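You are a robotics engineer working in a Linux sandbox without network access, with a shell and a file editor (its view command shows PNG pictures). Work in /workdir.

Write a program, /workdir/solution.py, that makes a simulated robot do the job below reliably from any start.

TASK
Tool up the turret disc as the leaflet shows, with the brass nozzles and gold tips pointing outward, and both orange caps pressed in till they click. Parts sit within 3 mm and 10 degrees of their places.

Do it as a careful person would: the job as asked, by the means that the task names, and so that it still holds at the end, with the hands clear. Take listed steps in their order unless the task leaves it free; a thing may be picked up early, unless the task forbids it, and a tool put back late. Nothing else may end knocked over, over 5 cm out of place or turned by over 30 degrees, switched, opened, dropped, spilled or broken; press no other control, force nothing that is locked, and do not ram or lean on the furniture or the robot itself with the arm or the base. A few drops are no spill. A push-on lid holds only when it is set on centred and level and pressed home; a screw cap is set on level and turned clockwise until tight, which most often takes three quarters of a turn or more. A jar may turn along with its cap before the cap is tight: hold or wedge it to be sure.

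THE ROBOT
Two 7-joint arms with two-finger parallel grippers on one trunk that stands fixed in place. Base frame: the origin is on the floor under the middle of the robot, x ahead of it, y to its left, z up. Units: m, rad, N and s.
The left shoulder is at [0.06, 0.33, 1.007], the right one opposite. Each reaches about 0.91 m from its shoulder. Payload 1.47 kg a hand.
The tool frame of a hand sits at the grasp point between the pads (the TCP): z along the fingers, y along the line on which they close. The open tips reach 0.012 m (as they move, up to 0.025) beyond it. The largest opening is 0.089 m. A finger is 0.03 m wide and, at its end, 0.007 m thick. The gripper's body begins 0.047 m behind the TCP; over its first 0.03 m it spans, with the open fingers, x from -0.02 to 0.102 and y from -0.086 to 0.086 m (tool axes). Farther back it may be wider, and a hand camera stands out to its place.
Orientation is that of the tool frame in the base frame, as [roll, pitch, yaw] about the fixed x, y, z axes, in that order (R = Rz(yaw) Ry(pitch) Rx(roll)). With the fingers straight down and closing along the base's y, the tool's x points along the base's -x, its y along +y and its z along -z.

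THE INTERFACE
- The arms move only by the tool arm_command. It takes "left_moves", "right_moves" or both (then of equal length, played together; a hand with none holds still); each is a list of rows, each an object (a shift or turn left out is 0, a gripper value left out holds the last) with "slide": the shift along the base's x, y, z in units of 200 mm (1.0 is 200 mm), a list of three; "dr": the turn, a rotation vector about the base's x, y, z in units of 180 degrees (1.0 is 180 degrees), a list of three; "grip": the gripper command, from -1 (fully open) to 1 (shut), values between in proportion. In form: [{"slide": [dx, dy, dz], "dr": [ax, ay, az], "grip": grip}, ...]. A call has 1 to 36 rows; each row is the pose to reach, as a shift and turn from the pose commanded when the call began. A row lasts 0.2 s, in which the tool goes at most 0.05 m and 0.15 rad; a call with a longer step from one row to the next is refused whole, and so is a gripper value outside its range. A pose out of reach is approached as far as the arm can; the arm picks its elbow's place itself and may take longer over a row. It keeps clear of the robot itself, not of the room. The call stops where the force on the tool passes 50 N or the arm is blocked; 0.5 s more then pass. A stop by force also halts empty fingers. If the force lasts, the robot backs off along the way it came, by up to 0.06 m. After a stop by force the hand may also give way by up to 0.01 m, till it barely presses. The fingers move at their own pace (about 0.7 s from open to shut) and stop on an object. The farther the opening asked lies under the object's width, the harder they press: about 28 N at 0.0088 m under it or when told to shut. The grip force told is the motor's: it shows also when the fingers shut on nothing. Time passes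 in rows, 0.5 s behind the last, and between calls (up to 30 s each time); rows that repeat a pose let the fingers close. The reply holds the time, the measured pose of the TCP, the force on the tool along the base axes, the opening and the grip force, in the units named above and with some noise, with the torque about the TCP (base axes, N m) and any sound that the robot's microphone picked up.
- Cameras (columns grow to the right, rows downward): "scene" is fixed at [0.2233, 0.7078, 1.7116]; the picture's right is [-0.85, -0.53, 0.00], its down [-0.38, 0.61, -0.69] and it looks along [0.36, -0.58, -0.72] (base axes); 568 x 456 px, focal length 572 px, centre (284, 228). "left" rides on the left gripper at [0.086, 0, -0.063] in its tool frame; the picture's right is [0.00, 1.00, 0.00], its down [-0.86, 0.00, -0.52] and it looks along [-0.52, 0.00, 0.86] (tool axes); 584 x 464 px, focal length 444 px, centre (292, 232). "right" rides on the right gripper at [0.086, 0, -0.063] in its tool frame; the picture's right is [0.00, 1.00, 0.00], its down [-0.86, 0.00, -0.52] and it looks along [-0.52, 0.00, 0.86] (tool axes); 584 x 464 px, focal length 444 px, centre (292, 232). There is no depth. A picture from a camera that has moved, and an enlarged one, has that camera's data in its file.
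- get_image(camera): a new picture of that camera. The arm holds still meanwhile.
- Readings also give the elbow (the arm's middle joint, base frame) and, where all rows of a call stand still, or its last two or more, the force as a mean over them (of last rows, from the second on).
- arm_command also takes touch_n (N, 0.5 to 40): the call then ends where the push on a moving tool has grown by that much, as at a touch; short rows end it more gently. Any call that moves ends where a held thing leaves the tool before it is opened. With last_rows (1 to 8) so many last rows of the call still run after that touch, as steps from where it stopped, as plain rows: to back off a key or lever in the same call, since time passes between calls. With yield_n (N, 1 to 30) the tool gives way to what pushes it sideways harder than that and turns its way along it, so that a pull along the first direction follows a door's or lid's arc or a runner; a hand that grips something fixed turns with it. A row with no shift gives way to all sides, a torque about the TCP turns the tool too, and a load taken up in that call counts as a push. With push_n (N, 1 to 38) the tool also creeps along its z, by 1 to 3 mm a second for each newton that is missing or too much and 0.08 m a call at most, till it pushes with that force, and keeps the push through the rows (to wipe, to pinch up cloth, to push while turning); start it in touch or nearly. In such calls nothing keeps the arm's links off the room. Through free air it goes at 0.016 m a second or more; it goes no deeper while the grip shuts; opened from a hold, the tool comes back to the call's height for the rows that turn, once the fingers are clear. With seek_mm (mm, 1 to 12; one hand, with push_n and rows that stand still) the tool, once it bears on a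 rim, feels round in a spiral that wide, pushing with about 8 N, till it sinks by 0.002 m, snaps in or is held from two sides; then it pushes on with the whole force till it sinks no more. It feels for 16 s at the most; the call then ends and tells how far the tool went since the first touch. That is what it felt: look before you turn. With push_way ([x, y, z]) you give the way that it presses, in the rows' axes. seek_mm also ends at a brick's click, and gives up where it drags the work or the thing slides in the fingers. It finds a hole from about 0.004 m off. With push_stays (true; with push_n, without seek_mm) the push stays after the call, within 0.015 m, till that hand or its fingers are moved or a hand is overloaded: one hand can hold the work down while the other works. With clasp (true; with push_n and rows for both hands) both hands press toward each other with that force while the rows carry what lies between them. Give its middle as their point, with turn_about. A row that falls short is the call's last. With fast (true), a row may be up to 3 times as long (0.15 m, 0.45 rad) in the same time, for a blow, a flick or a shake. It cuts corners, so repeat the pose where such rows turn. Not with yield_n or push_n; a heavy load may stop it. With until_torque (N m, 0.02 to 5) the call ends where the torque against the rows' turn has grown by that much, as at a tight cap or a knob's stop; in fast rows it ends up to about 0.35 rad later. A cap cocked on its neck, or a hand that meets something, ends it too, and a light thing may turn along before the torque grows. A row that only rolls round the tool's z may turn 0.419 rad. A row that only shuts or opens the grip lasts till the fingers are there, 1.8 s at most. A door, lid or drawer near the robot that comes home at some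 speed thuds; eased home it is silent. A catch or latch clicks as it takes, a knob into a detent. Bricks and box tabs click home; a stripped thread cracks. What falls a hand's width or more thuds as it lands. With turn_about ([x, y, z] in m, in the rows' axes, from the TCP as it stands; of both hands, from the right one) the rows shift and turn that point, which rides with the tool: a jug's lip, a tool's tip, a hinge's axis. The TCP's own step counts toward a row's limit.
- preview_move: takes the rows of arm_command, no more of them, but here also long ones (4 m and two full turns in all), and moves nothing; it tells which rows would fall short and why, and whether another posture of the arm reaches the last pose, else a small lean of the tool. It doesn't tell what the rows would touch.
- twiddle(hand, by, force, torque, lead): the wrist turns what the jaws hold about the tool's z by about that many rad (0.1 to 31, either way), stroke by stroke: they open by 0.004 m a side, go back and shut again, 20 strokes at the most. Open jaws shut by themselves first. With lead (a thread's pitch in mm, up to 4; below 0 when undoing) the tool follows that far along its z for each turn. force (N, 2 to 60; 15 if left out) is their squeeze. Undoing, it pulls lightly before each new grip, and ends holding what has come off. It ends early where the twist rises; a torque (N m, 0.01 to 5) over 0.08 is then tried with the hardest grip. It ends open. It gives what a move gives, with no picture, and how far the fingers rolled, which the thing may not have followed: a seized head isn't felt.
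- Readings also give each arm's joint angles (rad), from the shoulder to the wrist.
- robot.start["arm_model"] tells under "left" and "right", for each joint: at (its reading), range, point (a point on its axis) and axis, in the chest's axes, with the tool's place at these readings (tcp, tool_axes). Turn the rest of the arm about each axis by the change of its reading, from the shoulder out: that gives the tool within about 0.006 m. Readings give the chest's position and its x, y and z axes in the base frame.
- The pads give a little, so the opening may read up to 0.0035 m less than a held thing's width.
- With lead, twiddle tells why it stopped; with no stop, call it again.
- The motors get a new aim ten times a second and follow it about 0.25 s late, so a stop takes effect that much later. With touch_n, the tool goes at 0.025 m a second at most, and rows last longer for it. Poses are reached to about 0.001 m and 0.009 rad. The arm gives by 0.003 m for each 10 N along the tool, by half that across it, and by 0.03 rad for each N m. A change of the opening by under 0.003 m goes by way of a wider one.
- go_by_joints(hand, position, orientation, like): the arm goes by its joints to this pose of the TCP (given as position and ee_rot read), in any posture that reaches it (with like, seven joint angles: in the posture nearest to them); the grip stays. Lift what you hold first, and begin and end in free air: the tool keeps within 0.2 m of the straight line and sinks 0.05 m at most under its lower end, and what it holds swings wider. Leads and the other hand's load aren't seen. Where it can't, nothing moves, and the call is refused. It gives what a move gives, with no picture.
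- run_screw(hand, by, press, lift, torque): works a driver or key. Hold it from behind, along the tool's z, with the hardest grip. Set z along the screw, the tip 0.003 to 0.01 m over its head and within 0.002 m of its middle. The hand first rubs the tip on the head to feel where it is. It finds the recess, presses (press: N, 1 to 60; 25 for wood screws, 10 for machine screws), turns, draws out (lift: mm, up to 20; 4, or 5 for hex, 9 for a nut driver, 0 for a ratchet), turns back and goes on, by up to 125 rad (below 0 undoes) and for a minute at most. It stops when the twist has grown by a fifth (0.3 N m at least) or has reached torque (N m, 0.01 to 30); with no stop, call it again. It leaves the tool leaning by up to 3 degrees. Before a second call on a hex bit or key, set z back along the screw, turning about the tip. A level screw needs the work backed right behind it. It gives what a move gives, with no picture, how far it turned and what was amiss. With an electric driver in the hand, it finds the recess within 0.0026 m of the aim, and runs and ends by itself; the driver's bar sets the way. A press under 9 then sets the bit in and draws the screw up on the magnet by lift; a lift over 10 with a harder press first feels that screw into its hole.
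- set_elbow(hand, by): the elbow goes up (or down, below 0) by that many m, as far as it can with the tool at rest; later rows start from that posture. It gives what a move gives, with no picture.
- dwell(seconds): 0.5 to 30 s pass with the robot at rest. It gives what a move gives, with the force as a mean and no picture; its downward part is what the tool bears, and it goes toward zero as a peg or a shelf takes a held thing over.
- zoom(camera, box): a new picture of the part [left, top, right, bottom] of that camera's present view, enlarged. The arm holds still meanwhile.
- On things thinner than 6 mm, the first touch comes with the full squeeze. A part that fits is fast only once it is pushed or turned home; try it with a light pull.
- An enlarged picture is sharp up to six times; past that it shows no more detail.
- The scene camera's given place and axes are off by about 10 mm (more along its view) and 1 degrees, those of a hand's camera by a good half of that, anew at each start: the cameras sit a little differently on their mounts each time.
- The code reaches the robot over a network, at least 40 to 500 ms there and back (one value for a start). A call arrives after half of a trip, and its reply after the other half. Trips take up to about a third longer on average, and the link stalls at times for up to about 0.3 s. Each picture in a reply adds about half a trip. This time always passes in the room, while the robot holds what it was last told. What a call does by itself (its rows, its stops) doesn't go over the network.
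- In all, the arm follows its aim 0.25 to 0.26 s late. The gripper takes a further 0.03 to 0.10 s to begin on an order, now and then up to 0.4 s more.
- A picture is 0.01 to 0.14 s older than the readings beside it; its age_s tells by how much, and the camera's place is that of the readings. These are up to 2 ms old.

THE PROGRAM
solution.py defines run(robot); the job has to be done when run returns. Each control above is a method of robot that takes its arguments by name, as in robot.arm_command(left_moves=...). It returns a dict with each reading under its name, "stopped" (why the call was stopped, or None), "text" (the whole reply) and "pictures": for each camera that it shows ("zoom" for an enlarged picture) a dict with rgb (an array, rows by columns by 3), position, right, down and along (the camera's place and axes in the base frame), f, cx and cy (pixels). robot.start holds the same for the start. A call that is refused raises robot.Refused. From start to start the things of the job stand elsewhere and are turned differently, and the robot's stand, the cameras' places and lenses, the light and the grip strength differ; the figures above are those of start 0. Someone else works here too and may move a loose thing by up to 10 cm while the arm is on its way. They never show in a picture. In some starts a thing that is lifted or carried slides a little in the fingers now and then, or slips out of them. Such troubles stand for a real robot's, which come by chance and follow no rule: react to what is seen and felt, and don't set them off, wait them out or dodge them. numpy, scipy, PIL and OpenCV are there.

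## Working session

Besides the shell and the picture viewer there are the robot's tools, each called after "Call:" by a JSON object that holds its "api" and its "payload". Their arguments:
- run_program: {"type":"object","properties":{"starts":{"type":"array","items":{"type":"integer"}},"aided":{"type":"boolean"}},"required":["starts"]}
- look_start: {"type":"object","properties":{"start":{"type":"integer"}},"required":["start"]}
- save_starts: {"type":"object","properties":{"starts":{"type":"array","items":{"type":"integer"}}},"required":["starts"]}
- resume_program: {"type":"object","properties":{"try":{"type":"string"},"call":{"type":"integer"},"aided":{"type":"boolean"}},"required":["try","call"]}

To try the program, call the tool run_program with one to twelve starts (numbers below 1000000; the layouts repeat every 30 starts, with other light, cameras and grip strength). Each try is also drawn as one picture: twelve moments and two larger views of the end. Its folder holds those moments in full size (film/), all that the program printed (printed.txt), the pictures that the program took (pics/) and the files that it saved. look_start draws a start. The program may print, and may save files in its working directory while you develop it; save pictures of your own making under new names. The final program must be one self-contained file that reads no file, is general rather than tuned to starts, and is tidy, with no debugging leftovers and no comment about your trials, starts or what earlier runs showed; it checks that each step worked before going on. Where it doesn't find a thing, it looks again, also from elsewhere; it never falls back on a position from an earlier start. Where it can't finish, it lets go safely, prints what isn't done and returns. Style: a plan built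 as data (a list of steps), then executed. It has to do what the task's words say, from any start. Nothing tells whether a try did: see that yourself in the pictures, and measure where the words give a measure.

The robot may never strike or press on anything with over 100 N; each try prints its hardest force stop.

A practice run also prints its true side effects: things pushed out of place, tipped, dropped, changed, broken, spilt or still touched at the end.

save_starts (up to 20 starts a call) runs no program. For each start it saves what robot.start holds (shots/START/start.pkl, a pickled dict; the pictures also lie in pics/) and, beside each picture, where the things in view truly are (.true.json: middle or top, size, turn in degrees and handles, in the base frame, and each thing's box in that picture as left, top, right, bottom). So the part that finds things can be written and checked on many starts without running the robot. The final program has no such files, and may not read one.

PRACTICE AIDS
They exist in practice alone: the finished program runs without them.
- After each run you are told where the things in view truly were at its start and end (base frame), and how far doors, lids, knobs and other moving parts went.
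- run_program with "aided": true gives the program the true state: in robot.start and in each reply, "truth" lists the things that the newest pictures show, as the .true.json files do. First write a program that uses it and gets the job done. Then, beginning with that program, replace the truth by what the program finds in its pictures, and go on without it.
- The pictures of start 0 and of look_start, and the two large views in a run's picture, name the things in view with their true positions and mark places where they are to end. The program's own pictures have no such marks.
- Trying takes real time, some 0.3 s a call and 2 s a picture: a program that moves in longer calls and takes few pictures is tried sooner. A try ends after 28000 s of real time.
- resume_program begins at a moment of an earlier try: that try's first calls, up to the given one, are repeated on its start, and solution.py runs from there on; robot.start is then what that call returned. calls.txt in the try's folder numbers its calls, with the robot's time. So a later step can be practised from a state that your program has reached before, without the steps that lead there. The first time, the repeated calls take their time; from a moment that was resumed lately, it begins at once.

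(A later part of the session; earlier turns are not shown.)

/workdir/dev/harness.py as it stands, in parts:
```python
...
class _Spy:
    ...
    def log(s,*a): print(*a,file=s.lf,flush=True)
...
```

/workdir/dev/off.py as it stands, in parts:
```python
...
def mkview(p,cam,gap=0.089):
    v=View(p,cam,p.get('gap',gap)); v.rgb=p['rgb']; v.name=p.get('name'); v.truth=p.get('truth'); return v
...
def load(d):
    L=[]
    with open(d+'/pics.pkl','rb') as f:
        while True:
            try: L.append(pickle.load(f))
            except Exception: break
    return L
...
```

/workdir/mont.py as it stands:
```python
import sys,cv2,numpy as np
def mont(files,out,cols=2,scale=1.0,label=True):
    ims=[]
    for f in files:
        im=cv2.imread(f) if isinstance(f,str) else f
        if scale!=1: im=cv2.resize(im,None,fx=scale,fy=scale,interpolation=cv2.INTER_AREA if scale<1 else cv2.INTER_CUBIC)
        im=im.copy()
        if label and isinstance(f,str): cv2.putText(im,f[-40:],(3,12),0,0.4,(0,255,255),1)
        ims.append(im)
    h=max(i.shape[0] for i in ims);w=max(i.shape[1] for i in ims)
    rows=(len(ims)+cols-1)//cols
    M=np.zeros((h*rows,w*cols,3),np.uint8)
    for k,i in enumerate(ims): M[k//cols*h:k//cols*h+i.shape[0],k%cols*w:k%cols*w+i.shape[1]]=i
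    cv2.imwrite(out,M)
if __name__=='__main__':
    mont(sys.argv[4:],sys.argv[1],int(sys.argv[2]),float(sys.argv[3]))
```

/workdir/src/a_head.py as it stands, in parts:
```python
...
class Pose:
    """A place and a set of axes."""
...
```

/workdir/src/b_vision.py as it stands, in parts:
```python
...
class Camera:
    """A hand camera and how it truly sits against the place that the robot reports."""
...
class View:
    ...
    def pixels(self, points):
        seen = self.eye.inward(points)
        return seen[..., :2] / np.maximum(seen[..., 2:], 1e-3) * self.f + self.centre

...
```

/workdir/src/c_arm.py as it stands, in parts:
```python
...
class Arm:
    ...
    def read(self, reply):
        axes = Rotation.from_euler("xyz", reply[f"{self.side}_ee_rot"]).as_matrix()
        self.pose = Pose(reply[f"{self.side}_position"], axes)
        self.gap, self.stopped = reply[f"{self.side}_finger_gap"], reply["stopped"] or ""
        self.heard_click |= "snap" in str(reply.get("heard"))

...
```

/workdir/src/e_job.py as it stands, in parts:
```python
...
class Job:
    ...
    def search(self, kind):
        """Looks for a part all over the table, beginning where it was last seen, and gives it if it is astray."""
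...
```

View /workdir/pics/a.png

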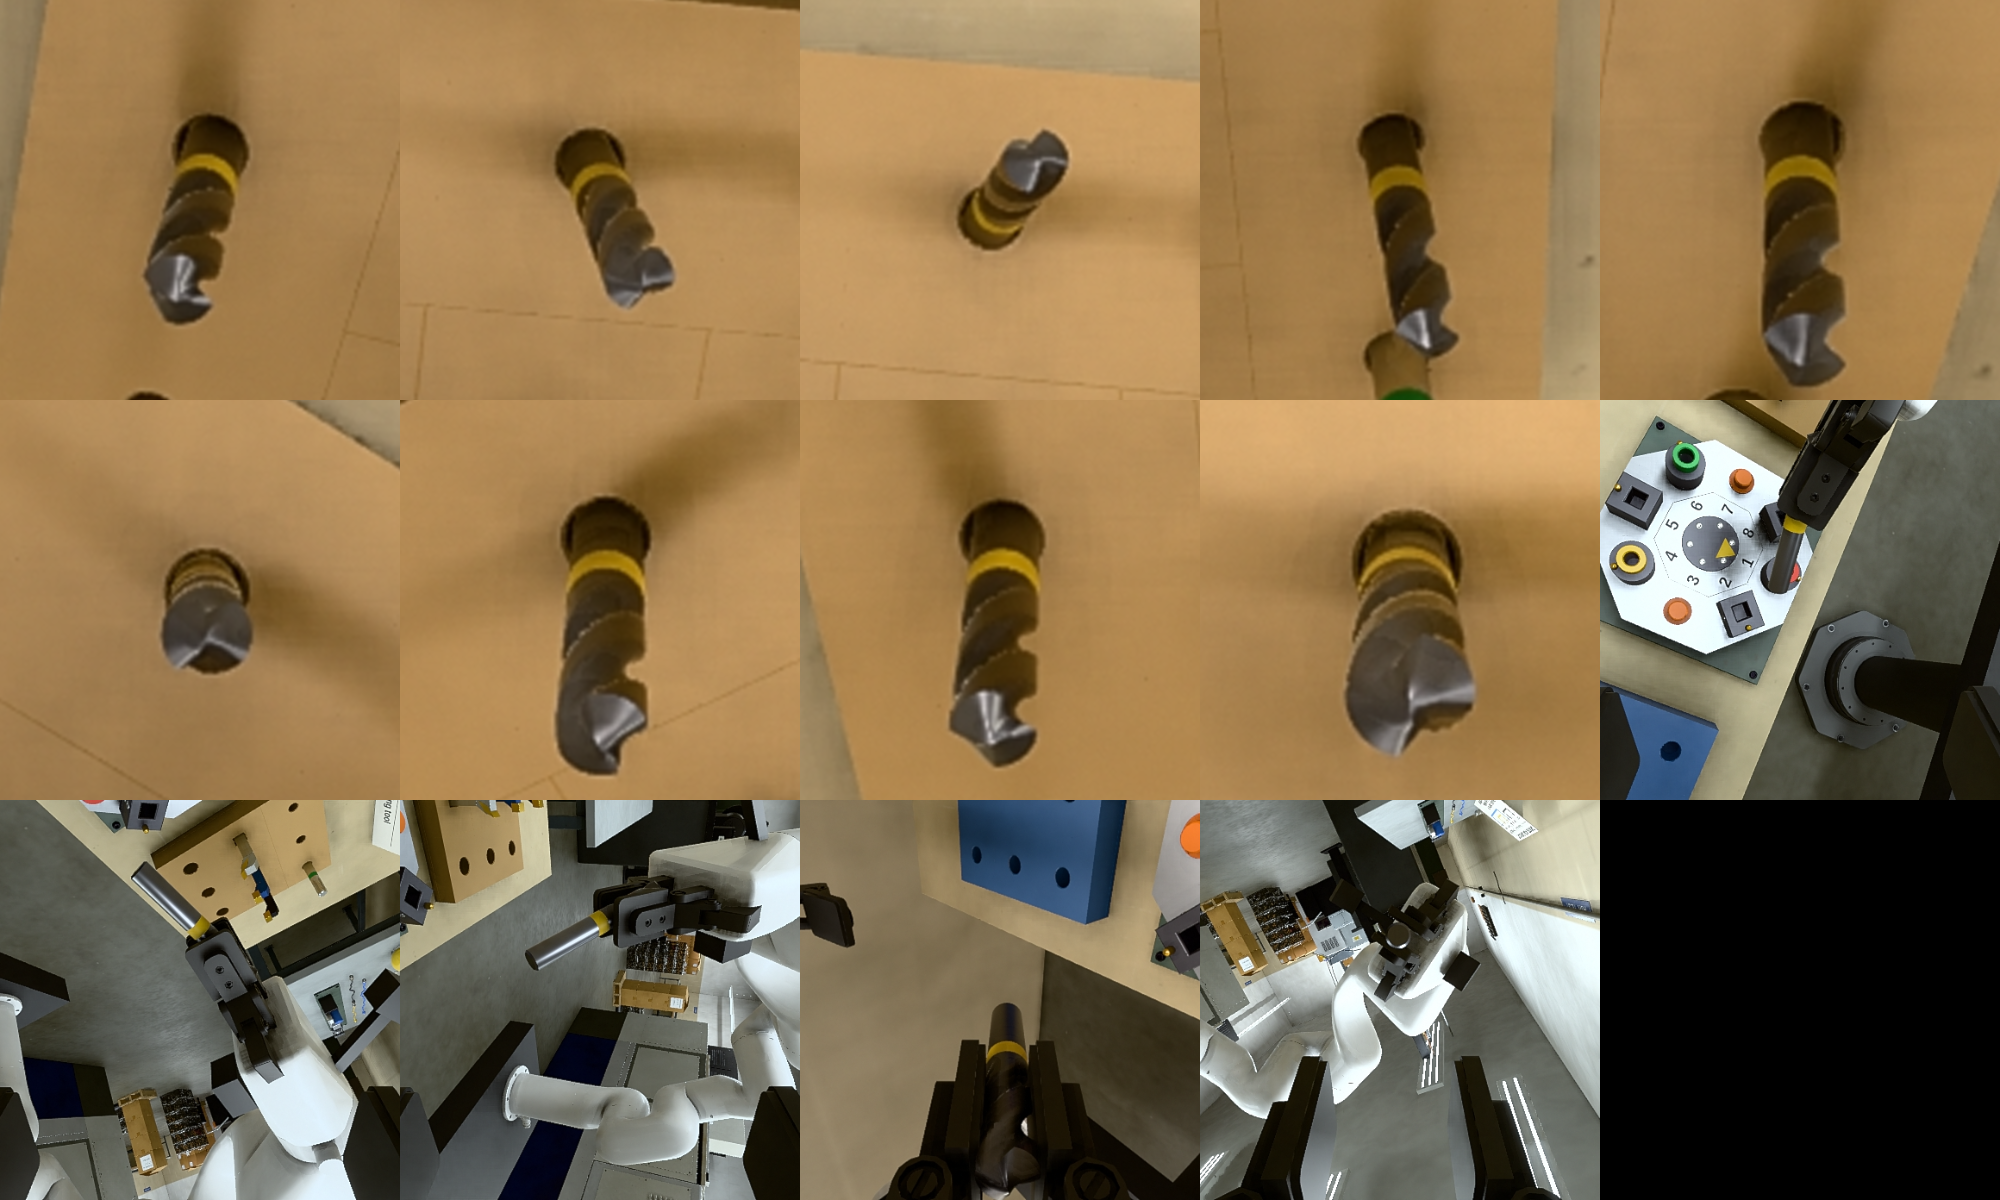

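```bash
cd /workdir; cat > /tmp/b.py <<'E'
import re,glob,numpy as np
for f in sorted(glob.glob('/workdir/runs/020*/log.txt')):
    L=open(f).read().split('\n')
    for i,l in enumerate(L):
        if l.startswith('down'):
            j=i+1; seek=False
            ps=[]
            while not L[j].startswith(('seated','EXC')):
                if L[j].startswith('seek'): seek=True
                m=re.search(r' p (\[.*?\]) F (\[.*?\])',L[j])
                if m: ps.append((np.array(eval(m[1])),eval(m[2])))
                j+=1
            if len(ps)>=2: print(f[-14:-8],seek,l,'len %.1f'%(np.linalg.norm(ps[-1][0]-ps[-2][0])*1e3),(ps[-1][0]-ps[-2][0]).round(4),ps[-2][0])
E
python /tmp/b.py; cat dev/fall.py | head -60; ls -la dev runs
```

```text
start1 False down [ 0.3 -0.7  0.7] len 71.3 [-0.0028  0.0181  0.0689] [5.688e-01 7.000e-04 8.300e-01]
start1 False down [-0.4 -0.2  0.1] len 70.0 [-0.017   0.0007  0.0679] [0.7222 0.0634 0.8327]
start1 False down [ 0.8 -0.6  1.3] len 64.0 [-0.0243 -0.0001  0.0592] [ 7.467e-01 -6.000e-04  8.302e-01]
start1 False down [0.4 0.6 0.1] len 70.9 [-0.0097  0.0207  0.0671] [ 0.7219 -0.0598  0.8323]
start1 False down [ 1.  -0.5  0.1] len 69.3 [-0.0123  0.0127  0.067 ] [ 0.5937 -0.0641  0.8314]
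start1 False down [-0.3 -0.   1. ] len 70.3 [-0.0176  0.0019  0.068 ] [0.6615 0.0906 0.8301]
start1 False down [0.2 0.1 0.9] len 70.2 [-0.0223  0.0086  0.066 ] [ 0.6576 -0.0894  0.8305]
start1 True down [ 0.4 -0.1 19.2] len 63.0 [-0.0166 -0.0232  0.0562] [0.7212 0.06   0.8588]
start1 False down [-0.   0.2 -0.6] len 65.6 [-0.0197  0.0128  0.0613] [ 0.7225 -0.063   0.8604]
start1 False down [ 0.5  0.2 -0.9] len 64.6 [-0.0232  0.0082  0.0597] [0.7203 0.065  0.8887]
start1 False down [-0.   0.6 -0.2] len 70.8 [-0.0236 -0.0073  0.0664] [ 0.7216 -0.0636  0.8815]
start1 False down [ 1.4 -0.  -0.2] len 64.3 [-0.0196  0.001   0.0612] [ 7.372e-01 -1.000e-04  8.736e-01]
start1 False down [0.9 0.6 1.3] len 69.6 [-0.0127 -0.0122  0.0673] [ 0.6007 -0.0596  0.8853]
start3 False down [-0.1 -0.9  0.2] len 69.7 [-0.0178  0.0016  0.0674] [0.5678 0.0012 0.8301]
start3 False down [ 0.7 -1.2 -0.2] len 69.5 [-0.015   0.0108  0.067 ] [0.7228 0.0638 0.8308]
start3 False down [-0.2 -0.3  0.3] len 71.7 [-0.0213  0.0139  0.067 ] [ 0.7198 -0.0619  0.8312]
start3 True down [ 0.  -1.  27.5] len 67.1 [-0.0122  0.0152  0.0642] [ 0.5922 -0.0626  0.8301]
start3 False down [-1.5 -0.5  1.4] len 69.0 [-0.0222  0.0082  0.0648] [0.659  0.0913 0.8302]
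start3 False down [-0.2 -1.1  1.5] len 71.4 [-0.0143 -0.0148  0.0684] [ 0.659  -0.089   0.8291]
start3 True down [ 0.5 -0.5 19.1] len 70.2 [-0.0189 -0.0057  0.0674] [ 0.5692 -0.001   0.8584]
start3 False down [-0.5  0.6  1.5] len 69.6 [-0.0248 -0.0062  0.0647] [0.7222 0.0635 0.8587]
start3 False down [ 1.1  0.2 -0.5] len 69.6 [-0.0222  0.0053  0.0658] [ 0.7204 -0.0621  0.8591]
start3 False down [-0.2 -0.1  0.6] len 69.1 [-0.0215 -0.0109  0.0648] [ 5.683e-01 -1.000e-04  8.774e-01]
start3 False down [ 0.2 -0.3  0.1] len 63.4 [-0.0187 -0.0132  0.0591] [0.7229 0.0619 0.8876]
start3 False down [0.3 0.8 0.9] len 69.2 [-0.0225 -0.012   0.0643] [ 0.7221 -0.0646  0.8832]
start3 False down [ 0.7 -0.9 -0. ] len 70.2 [-0.014  -0.0121  0.0677] [ 0.6015 -0.0594  0.8848]
start5 False down [ 0.4 -0.1 -0.2] len 70.1 [-0.0186  0.0003  0.0676] [ 5.684e-01 -4.000e-04  8.304e-01]
start5 False down [ 0.1  0.1 -0.3] len 70.4 [-0.014   0.0128  0.0678] [0.5931 0.0661 0.8311]
start5 False down [0.3 0.4 0.5] len 69.3 [-0.0137  0.0121  0.0668] [0.7234 0.0637 0.8314]
start5 False down [0.9 0.  0.1] len 71.0 [-0.0251  0.0002  0.0664] [ 7.480e-01 -3.000e-04  8.311e-01]
start5 False down [1.2 0.1 1.2] len 64.9 [-0.02   -0.0137  0.0602] [ 0.7175 -0.0682  0.8341]
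start5 True down [ 0.9 -0.3  6.5] len 67.1 [-0.0166  0.004   0.0649] [ 0.5947 -0.066   0.837 ]
start5 False down [0.2 0.4 2.2] len 69.4 [-0.0212  0.0004  0.0661] [0.6586 0.0896 0.8294]
start5 False down [ 0.4 -0.2  1.3] len 69.2 [-0.0159  0.0184  0.0648] [ 0.6582 -0.0883  0.83  ]
start5 True down [ 0.7 -0.1  1.7] len 66.1 [-0.0203 -0.0141  0.0613] [ 5.697e-01 -7.000e-04  8.585e-01]
start5 True down [0.8 0.1 2. ] len 64.6 [-0.0236 -0.0179  0.0574] [0.7209 0.0608 0.8591]
start5 False down [-0.2  0.1 -0. ] len 69.3 [-0.016   0.0114  0.0665] [ 0.7232 -0.0642  0.8641]
start5 True down [ 0.4 -0.1  4.4] len 63.5 [-0.0238  0.0108  0.0579] [0.7234 0.0628 0.8919]
start5 False down [ 0.2  0.4 -0.1] len 64.7 [-0.0218 -0.0111  0.0599] [ 0.721  -0.0646  0.8827]
start5 False down [ 0.3  0.  -0.2] len 70.5 [-0.0136  0.013   0.0679] [0.6004 0.0589 0.8857]
start5 False down [ 1.4 -0.1 -0.2] len 64.4 [-0.0189 -0.0003  0.0616] [ 7.368e-01 -4.000e-04  8.732e-01]
start5 True down [0.5 0.2 2.1] len 67.3 [-0.0111 -0.0204  0.0632] [ 0.6005 -0.0611  0.8863]
def lines(view, blur):
    """For eight directions, how clearly an edge of that direction passes within `blur` pixels."""
    if blur not in view.cache:
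        angles = np.arange(8) * np.pi / 4
        maps = np.maximum(view.grain @ np.float32([np.cos(angles), np.sin(angles)]), 0) ** 2
        if blur:
            widened = cv2.dilate(maps, cv2.getStructuringElement(cv2.MORPH_ELLIPSE, (2 * blur + 1,) * 2))
            maps = (widened + np.minimum(cv2.GaussianBlur(maps, (0, 0), 0.8 * blur) * (1 + blur / 2), 1)) / 2
        view.cache[blur] = maps - 0.6 * maps.mean(axis=2, keepdims=True)
    return view.cache[blur]


def likeness(shape, places, axes, views, blur, thin):
    """A quick score for many poses of a shape at once, from every `thin`th edge point, heedless of what hides what."""
    points, ways, first, second, sharp = (getattr(shape, name)[::thin] for name in ("points", "ways", "first", "second", "sharp"))
    sums = {}

    def add(name, which, values, weights):
        sums[name] = sums.get(name, 0) + np.array([np.bincount(which, w, len(places)) for w in (values * weights, weights)])

    for view in views:
        turns, origins = (view.eye.R.T @ axes).astype(np.float32), view.eye.inward(places).astype(np.float32)
        eyes = -np.einsum("nji,nj->ni", turns, origins)

        def project(which, local):
            seen = np.einsum("kij,kj->ki", turns[which], local) + origins[which]
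            column, row = np.clip(np.rint(seen[:, :2] / seen[:, 2:] * view.f + view.centre), 0, view.size - 1).astype(int).T
            return seen, row, column

        a, b = (eyes @ normals.T > np.sum(normals * points, axis=1) for normals in (first, second))
        which, shown = np.nonzero((a ^ b) | (sharp & a & b))
        seen, row, column = project(which, points[shown])
        way = np.einsum("kij,kj->ki", turns[which], ways[shown])
        way = way[:, :2] - seen[:, :2] * way[:, 2:] / seen[:, 2:]
        direction = np.rint(np.arctan2(-way[:, 0], way[:, 1]) * 8 / np.pi).astype(int) % 8
        add("edge", which, lines(view, blur)[row, column, direction], np.linalg.norm(way, axis=1))
        for prism in (p for p in shape.prisms if p.colour):
            some = slice(None, None, max(1, len(prism.spots) // 40))
            which, shown = np.nonzero(unit(eyes) @ prism.spot_normals[some].T > 0.25)
            _, row, column = project(which, prism.spots[some][shown])
            add(prism.colour, which, view.colours[prism.colour][row, column], np.ones(len(which)))
    edge, *tints = (total / np.maximum(weight, 1) for total, weight in sums.values())
    return edge * (0.4 + 0.6 * np.mean(tints, axis=0))


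# how many poses are kept, offspring of each, their scatter in degrees and mm, blur, thinning
GENERATIONS = ((60, 30, 14, 4, 4, 3), (24, 40, 8, 2.5, 3, 3), (12, 60, 5, 1.5, 1, 2), (6, 80, 3, 1, 0, 2), (4, 80, 1.5, 0.5, 0, 2))


def bred(kind, views, spots, axes, pivot):
    """The best poses that come of scattering the best of these, again and again, about the part's point `pivot`."""
    rng = np.random.default_rng(0)
    score = likeness(kind.shape, spots - axes @ pivot, axes, views, 6, 4)
    for keep, brood, degrees, mm, blur, thin in GENERATIONS:
        parents = np.repeat(np.argsort(-score)[:keep], brood)
        scatter = rng.normal(size=(2, len(parents), 3)) * rng.uniform(0.2, 1, (len(parents), 1))
        scatter[:, ::brood] = 0
        spots, axes = spots[parents] + scatter[0] * mm * MM, axes[parents] @ turn(scatter[1] * np.radians(degrees) * [0.7, 0.7, 2])
        score = likeness(kind.shape, spots - axes @ pivot, axes, views, blur, thin).reshape(-1, brood)
        best = np.arange(len(score)) * brood + score.argmax(axis=1)
dev:
total 196
drwxr-xr-x 4 agent agent  4096 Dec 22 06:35 .
drwxr-xr-x 8 agent agent  4096 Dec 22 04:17 ..
-rw-r--r-- 1 agent agent  2265 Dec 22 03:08 base.py
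-rwxr-xr-x 1 agent agent   222 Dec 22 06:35 build.sh
-rw-r--r-- 1 agent agent  1893 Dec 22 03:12 cal1.py
-rw-r--r-- 1 agent agent   796 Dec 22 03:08 e1.py
-rw-r--r-- 1 agent agent  3163 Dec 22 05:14 e10.py
-rw-r--r-- 1 agent agent  1417 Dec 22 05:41 e11.py
-rw-r--r-- 1 agent agent   470 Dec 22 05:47 e12.py
-rw-r--r-- 1 agent agent   959 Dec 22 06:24 e13.py
-rw-r--r-- 1 agent agent  2004 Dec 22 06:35 e14.py
-rw-r--r-- 1 agent agent  1379 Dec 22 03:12 e2.py
-rw-r--r-- 1 agent agent  1230 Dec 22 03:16 e3.py
-rw-r--r-- 1 agent agent  2030 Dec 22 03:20 e4.py
-rw-r--r-- 1 agent agent  4906 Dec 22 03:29 e5.py
-rw-r--r-- 1 agent agent  5627 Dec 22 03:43 e6.py
-rw-r--r-- 1 agent agent  1410 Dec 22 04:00 e7.py
-rw-r--r-- 1 agent agent   936 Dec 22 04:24 e8.py
-rw-r--r-- 1 agent agent  1430 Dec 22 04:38 e9.py
-rw-r--r-- 1 agent agent  8535 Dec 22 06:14 fall.py
-rw-r--r-- 1 agent agent 14511 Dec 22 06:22 fallen.pkl
-rw-r--r-- 1 agent agent  3611 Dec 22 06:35 harness.py
-rw-r--r-- 1 agent agent  2322 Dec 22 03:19 meas.py
-rw-r--r-- 1 agent agent  1957 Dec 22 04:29 mounts.pkl
-rw-r--r-- 1 agent agent  1924 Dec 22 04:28 off.py
-rw-r--r-- 1 agent agent 12395 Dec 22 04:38 old_job.py
-rw-r--r-- 1 agent agent  1374 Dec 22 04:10 prof.py
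drwxr-xr-x 2 agent agent  4096 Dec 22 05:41 src_v1
drwxr-xr-x 2 agent agent  4096 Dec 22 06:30 src_v2
-rw-r--r-- 1 agent agent   762 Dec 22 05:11 st1.py
-rw-r--r-- 1 agent agent  1148 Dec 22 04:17 t1.py
-rw-r--r-- 1 agent agent   986 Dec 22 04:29 t2.py
-rw-r--r-- 1 agent agent  1906 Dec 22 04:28 t3.py
-rw-r--r-- 1 agent agent   891 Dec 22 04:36 t4.py
-rw-r--r-- 1 agent agent  1777 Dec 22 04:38 t5.py
-rw-r--r-- 1 agent agent  3149 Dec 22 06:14 t6.py
-rw-r--r-- 1 agent agent  1473 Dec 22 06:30 t7.py
-rw-r--r-- 1 agent agent  2133 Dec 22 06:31 t8.py
-rw-r--r-- 1 agent agent  2602 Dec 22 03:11 vis.py

runs:
total 208
drwxr-xr-x 52 agent agent 4096 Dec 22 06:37 .
drwxr-xr-x  8 agent agent 4096 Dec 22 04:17 ..
drwxr-xr-x  4 agent agent 4096 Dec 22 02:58 001_start0
drwxr-xr-x  4 agent agent 4096 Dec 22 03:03 003_start0
drwxr-xr-x  4 agent agent 4096 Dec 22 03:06 004_start0
drwxr-xr-x  4 agent agent 4096 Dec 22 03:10 005_start0
drwxr-xr-x  4 agent agent 4096 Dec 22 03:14 006_start0
drwxr-xr-x  4 agent agent 4096 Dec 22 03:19 007_start0
drwxr-xr-x  4 agent agent 4096 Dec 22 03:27 008_start0
drwxr-xr-x  4 agent agent 4096 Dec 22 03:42 009_start0
drwxr-xr-x  4 agent agent 4096 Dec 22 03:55 010_start1
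drwxr-xr-x  4 agent agent 4096 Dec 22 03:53 010_start2
drwxr-xr-x  4 agent agent 4096 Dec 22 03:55 010_start3
drwxr-xr-x  4 agent agent 4096 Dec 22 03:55 010_start4
drwxr-xr-x  4 agent agent 4096 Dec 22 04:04 011_start0
drwxr-xr-x  4 agent agent 4096 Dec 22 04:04 011_start3
drwxr-xr-x  4 agent agent 4096 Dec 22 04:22 012_start0
drwxr-xr-x  4 agent agent 4096 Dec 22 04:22 012_start1
drwxr-xr-x  4 agent agent 4096 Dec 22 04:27 013_start10
drwxr-xr-x  4 agent agent 4096 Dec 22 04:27 013_start12
drwxr-xr-x  4 agent agent 4096 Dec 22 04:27 013_start14
drwxr-xr-x  4 agent agent 4096 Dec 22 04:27 013_start16
drwxr-xr-x  4 agent agent 4096 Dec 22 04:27 013_start2
drwxr-xr-x  4 agent agent 4096 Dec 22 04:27 013_start4
drwxr-xr-x  4 agent agent 4096 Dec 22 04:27 013_start6
drwxr-xr-x  4 agent agent 4096 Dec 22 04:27 013_start8
drwxr-xr-x  4 agent agent 4096 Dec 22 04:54 014_start0
drwxr-xr-x  4 agent agent 4096 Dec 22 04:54 014_start5
drwxr-xr-x  4 agent agent 4096 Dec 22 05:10 015_start1
drwxr-xr-x  4 agent agent 4096 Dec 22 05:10 015_start10
drwxr-xr-x  4 agent agent 4096 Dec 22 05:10 015_start11
drwxr-xr-x  4 agent agent 4096 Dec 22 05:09 015_start2
drwxr-xr-x  4 agent agent 4096 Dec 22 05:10 015_start3
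drwxr-xr-x  4 agent agent 4096 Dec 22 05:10 015_start4
drwxr-xr-x  4 agent agent 4096 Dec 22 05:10 015_start6
drwxr-xr-x  4 agent agent 4096 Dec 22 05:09 015_start7
drwxr-xr-x  4 agent agent 4096 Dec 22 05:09 015_start8
drwxr-xr-x  4 agent agent 4096 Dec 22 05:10 015_start9
drwxr-xr-x  4 agent agent 4096 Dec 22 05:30 016_start1
drwxr-xr-x  4 agent agent 4096 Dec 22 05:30 016_start11
drwxr-xr-x  4 agent agent 4096 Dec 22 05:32 016_start12
drwxr-xr-x  4 agent agent 4096 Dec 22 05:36 016_start3
drwxr-xr-x  4 agent agent 4096 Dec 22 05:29 016_start5
drwxr-xr-x  4 agent agent 4096 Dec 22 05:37 016_start7
drwxr-xr-x  4 agent agent 4096 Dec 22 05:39 016_start8
drwxr-xr-x  4 agent agent 4096 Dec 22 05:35 016_start9
drwxr-xr-x  4 agent agent 4096 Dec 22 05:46 017_start0
drwxr-xr-x  4 agent agent 4096 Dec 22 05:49 018_start3
drwxr-xr-x  4 agent agent 4096 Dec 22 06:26 019_start0
drwxr-xr-x  4 agent agent 4096 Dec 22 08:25 020_start1
drwxr-xr-x  4 agent agent 4096 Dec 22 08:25 020_start3
drwxr-xr-x  4 agent agent 4096 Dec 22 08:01 020_start5
```

```bash
cd /workdir; grep -n -B6 -A6 'down \[ 0.8 -0.6  1.3\]' runs/020_start1/log.txt | cut -c1-330;  grep -n -B3 -A7 'down \[ 1.4 -0.  -0.2\]' runs/020_start1/log.txt | cut -c1-330
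```

```text
357-  #300 pic 095 right
358-held d [ 1.1 -1.5  1.2] rot [-0.1  0.2 -0.1] s 0.65 TRUE [ 0.1 -0.  -1.4] 15.0 52 (15 53)
359-  #301 1196.1 arm_co l n=21  p [0.4995, 0.3787, 1.0519] F [-0.2, -1.3, -0.7] gap 0.0891 q [-0.33, -0.39, 0.18, 2.29, 0.16, 0.9, -0.23]  
360-  #302 1197.4 go_by_ l n=0  p [0.5004, 0.3797, 1.0522] F [-0.4, 0.8, -0.6] gap 0.0891 q [-0.33, -0.39, 0.18, 2.29, 0.16, 0.9, -0.24]  
361-  #303 1203.0 arm_co r n=23  p [0.7473, -0.0005, 0.8834] F [-0.1, 0.8, 0.3] gap 0.0402 q [0.39, 0.95, 0.19, 0.97, -0.38, 0.95, 0.65]  
362-  #304 1207.2 arm_co r n=16 {'touch_n': 8} p [0.7466, -0.0007, 0.8312] F [0.1, 0.3, 5.4] gap 0.0402 q [0.37, 0.99, 0.2, 1.05, -0.43, 0.83, 0.7]  
363:down [ 0.8 -0.6  1.3]
364-  #305 1210.0 arm_co r n=2  p [0.7467, -0.0006, 0.8302] F [-0.5, -0.7, 0.2] gap 0.0526 q [0.37, 1.0, 0.2, 1.04, -0.43, 0.83, 0.7]  
365-  #306 1212.1 arm_co r n=6  p [0.7224, -0.0007, 0.8894] F [0.0, -0.9, -0.8] gap 0.0529 q [0.37, 0.82, 0.22, 1.18, -0.41, 0.87, 0.7]  
366-  #307 pic 096 right
367-seated d [ 0.   0.  -0.5] rot [ 0.   0.  -0.1] s 0.88 TRUE [0.7 0.1 0.2] 0.0 0 (-0 0)
368-STEP round holder at station 6 1931
369-errand ===== round holder at station 6 left [0.5973 0.2392 0.7482] tilt 0 head 69 lean 20 glean 20 spare 22 gcost 0.2 w 43.6
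1445-  #1216 4282.6 arm_co r n=24  p [0.7285, -0.0036, 0.9685] F [-0.2, -0.5, -1.0] gap 0.0168 q [0.54, 0.91, -0.13, 0.76, -0.02, 1.23, 0.48]  
1446-  #1217 4284.3 arm_co r n=4  p [0.7347, -0.0012, 0.9216] F [0.3, 0.3, -2.2] gap 0.0168 q [0.54, 0.94, -0.12, 0.84, -0.02, 1.12, 0.48]  
1447-  #1218 4288.1 arm_co r n=14 {'touch_n': 8} p [0.7372, -0.0001, 0.8735] F [-3.4, -1.9, 4.0] gap 0.0168 q [0.55, 0.98, -0.13, 0.92, -0.02, 1.01, 0.5]  
1448:down [ 1.4 -0.  -0.2]
1449-  #1219 4290.1 arm_co r n=2  p [0.7372, -0.0001, 0.8736] F [-0.1, -1.1, 0.6] gap 0.0293 q [0.55, 0.98, -0.13, 0.92, -0.02, 1.01, 0.5]  
1450-  #1220 4292.3 arm_co r n=6  p [0.7176, 0.0009, 0.9348] F [0.3, 0.3, -0.6] gap 0.0293 q [0.56, 0.85, -0.13, 0.96, -0.03, 1.11, 0.5]  
1451-  #1221 pic 365 right
1452-seated d [0.  0.  1.9] rot [ 0.   0.  -0.2] s 0.85 TRUE [ 0.2 -0.9 -2.4] 0.0 0 (-0 0)
1453-STEP chamfering tool at station 8 5697
1454-errand ===== chamfering tool at station 8 right [ 0.669  -0.3204  0.7482] tilt 0 head 0 lean 15 glean 15 spare 22 gcost 0.0 w 17.0
1455-  #1222 4298.6 arm_co r n=23  p [0.4998, -0.3795, 1.0511] F [-0.6, 0.3, 0.3] gap 0.0293 q [0.33, -0.42, -0.4, 2.29, -0.18, 0.9, 0.02]  
```

```bash
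cd /workdir; cat dev/t6.py | head -50; cat > /tmp/a.py <<'E'
exec(open('/workdir/dev/off.py').read())
import re
ims=[]
for run,kind in (('020_start1','twist drill'),('020_start3','spot drill'),('020_start3','reamer'),('020_start5','spot drill')):
    d='/workdir/runs/'+run
    L=load(d); C=pickle.load(open(d+'/cams.pkl','rb')); cams={}
    for s,(p,R,m) in C.items(): cams[s]=Camera(Pose(p,R)); cams[s].mount=m
    last=None
    for l in open(d+'/log.txt'):
        m=re.search(r'pic (\d+)',l)
        if m: last=int(m[1])
        if l.startswith('stray close '+kind):
            for i in range(last-3,last+1):
                v=mkview(L[i],cams[L[i]['side']]); tr=[x for x in v.truth if kind in x['name']]
                if not tr: ims.append(np.zeros((450,450,3),np.uint8)); continue
                c=(v.pixels(np.array(tr[0]['centre']))*2.5).astype(int)
                im=cv2.resize(v.rgb[...,::-1],None,fx=2.5,fy=2.5,interpolation=cv2.INTER_CUBIC); ims.append(cv2.getRectSubPix(im,(450,450),(float(c[0]),float(c[1]))))
            break
cv2.imwrite('/workdir/pics/a.png',np.vstack([np.hstack(ims[i:i+4]) for i in range(0,len(ims),4)]))
E
OMP_NUM_THREADS=1 python /tmp/a.py
```

```text
exec(open('dev/off.py').read()); exec(open('dev/fall.py').read())
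import multiprocessing as mp
cv2.setNumThreads(1)
def slab(name,l,w,h): return Kind(name,'',Shape(Prism(box(-l/2,l/2,-w/2,w/2),0,h,step=8)),())
FURN=[Thing(slab(n,*d),upright([*c,0.74]),0.74) for n,c,d in [('tray',(0.64,0.32),(170,240,40)),('cap',(0.8,0.32),(50,140,20)),('block',(0.67,-0.32),(255,225,32)),('plate',(0.66,0),(270,270,12))]]
def cases():
    for d in sorted(glob.glob('runs/016_*')):
        S=pickle.load(open(d+'/states.pkl','rb'))
        for i,s in enumerate(S):
            t=s['true']
            if t and t['centre'][2]>0.7 and np.linalg.norm(np.array(t['centre'])[:2]-s['at'][:2])<0.3: yield d,i
def setup(d,i):
    S=pickle.load(open(d+'/states.pkl','rb')); s=S[i]; L=load(d); C=pickle.load(open(d+'/cams.pkl','rb'))
    cams={k:Camera(ON_HAND) for k in C}
    for k in C: cams[k].mount=C[k][2]
    V=[mkview(p,cams[p['side']]) for p in L[s['first']:s['first']+4]]
    for v in V: v.cache={}
    known=[Thing(KINDS.get(n,DISC),Pose(p,R),f) for n,p,R,f in s['things']]+FURN
    OTHERS.clear(); t=np.array(s['true']['centre']); old=[x for x in known if x.kind.stage]; seen={}
    for v in V:
        for x in v.truth: seen[tuple(x['centre'])]=x
    for c,x in seen.items():
        c=np.array(c)
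        if np.linalg.norm(c-t)>0.005 and all(np.linalg.norm(c-k.middle)>0.006 for k in old):
            OTHERS.append(c)
    return s,V,known
def one(c):
    s,V,known=setup(*c); t=s['true']; kind=KINDS[s['kind']]; t0=time.time()
    F=find_fallen(kind,V,s['target'],0.74,known)
    mid=kind.shape.middle-[0,0,0.0035*(kind.stage=='holder')]
    err=lambda f:(np.linalg.norm(f.pose.outward(mid)-t['centre'])*1e3,np.degrees(f.pose.tilt)-t['tilt'],np.degrees(wrap(f.pose.yaw-np.radians(t['yaw']))) if kind.keyed else 0)
    good=[f for f in F if err(f)[0]<3 and abs(err(f)[1])<8]
    bad=[f for f in F if f not in good and f.ok]
    txt='%s %d %s %d | '%(c[0][14:],c[1],s['kind'][:8],t['tilt'])+('%s err %.1f %.0f %.0f s %.2f %s | good %d %.2f %s wrong %.2f'%('OK ' if F[0] in good else 'BAD',*err(F[0]),F[0].score,F[0].tag,len(good),good[0].score if good else 0,'' if not good or good[0].ok else 'IMPL',bad[0].score if bad else 0) if F else 'NONE')+' %.0fs'%(time.time()-t0)+(' wrong: %.0fmm %.0fdeg'%(np.linalg.norm(bad[0].middle-good[0].middle)*1e3,np.degrees(np.arccos(np.clip(bad[0].pose.R[:,2]@good[0].pose.R[:,2],-1,1)))) if bad and good else '')
    v=V[1]; im=draw(v,F[:1],1); cc=v.pixels(np.array(t['centre'])); im=cv2.getRectSubPix(im,(190,190),(float(cc[0]),float(cc[1]))); cv2.putText(im,txt[:16],(2,10),0,0.4,(0,255,255),1)
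    return txt,im,(c,[(f.pose.p,f.pose.R,f.score) for f in F[:1]],bool(F and F[0] in good))
if __name__=='__main__':
    cs=[c for c in cases() if any(w in pickle.load(open(c[0]+'/states.pkl','rb'))[c[1]]['kind'] for w in sys.argv[1].split(','))]
    with mp.Pool(2) as P: R=P.map(one,cs,1)
    for r in R: print(r[0])
    mont([r[1] for r in R],'pics/a.png',9,1); old={r[0]:r for r in pickle.load(open('dev/fallen.pkl','rb'))}; old.update({r[2][0]:r[2] for r in R}); pickle.dump(list(old.values()),open('dev/fallen.pkl','wb'))
```

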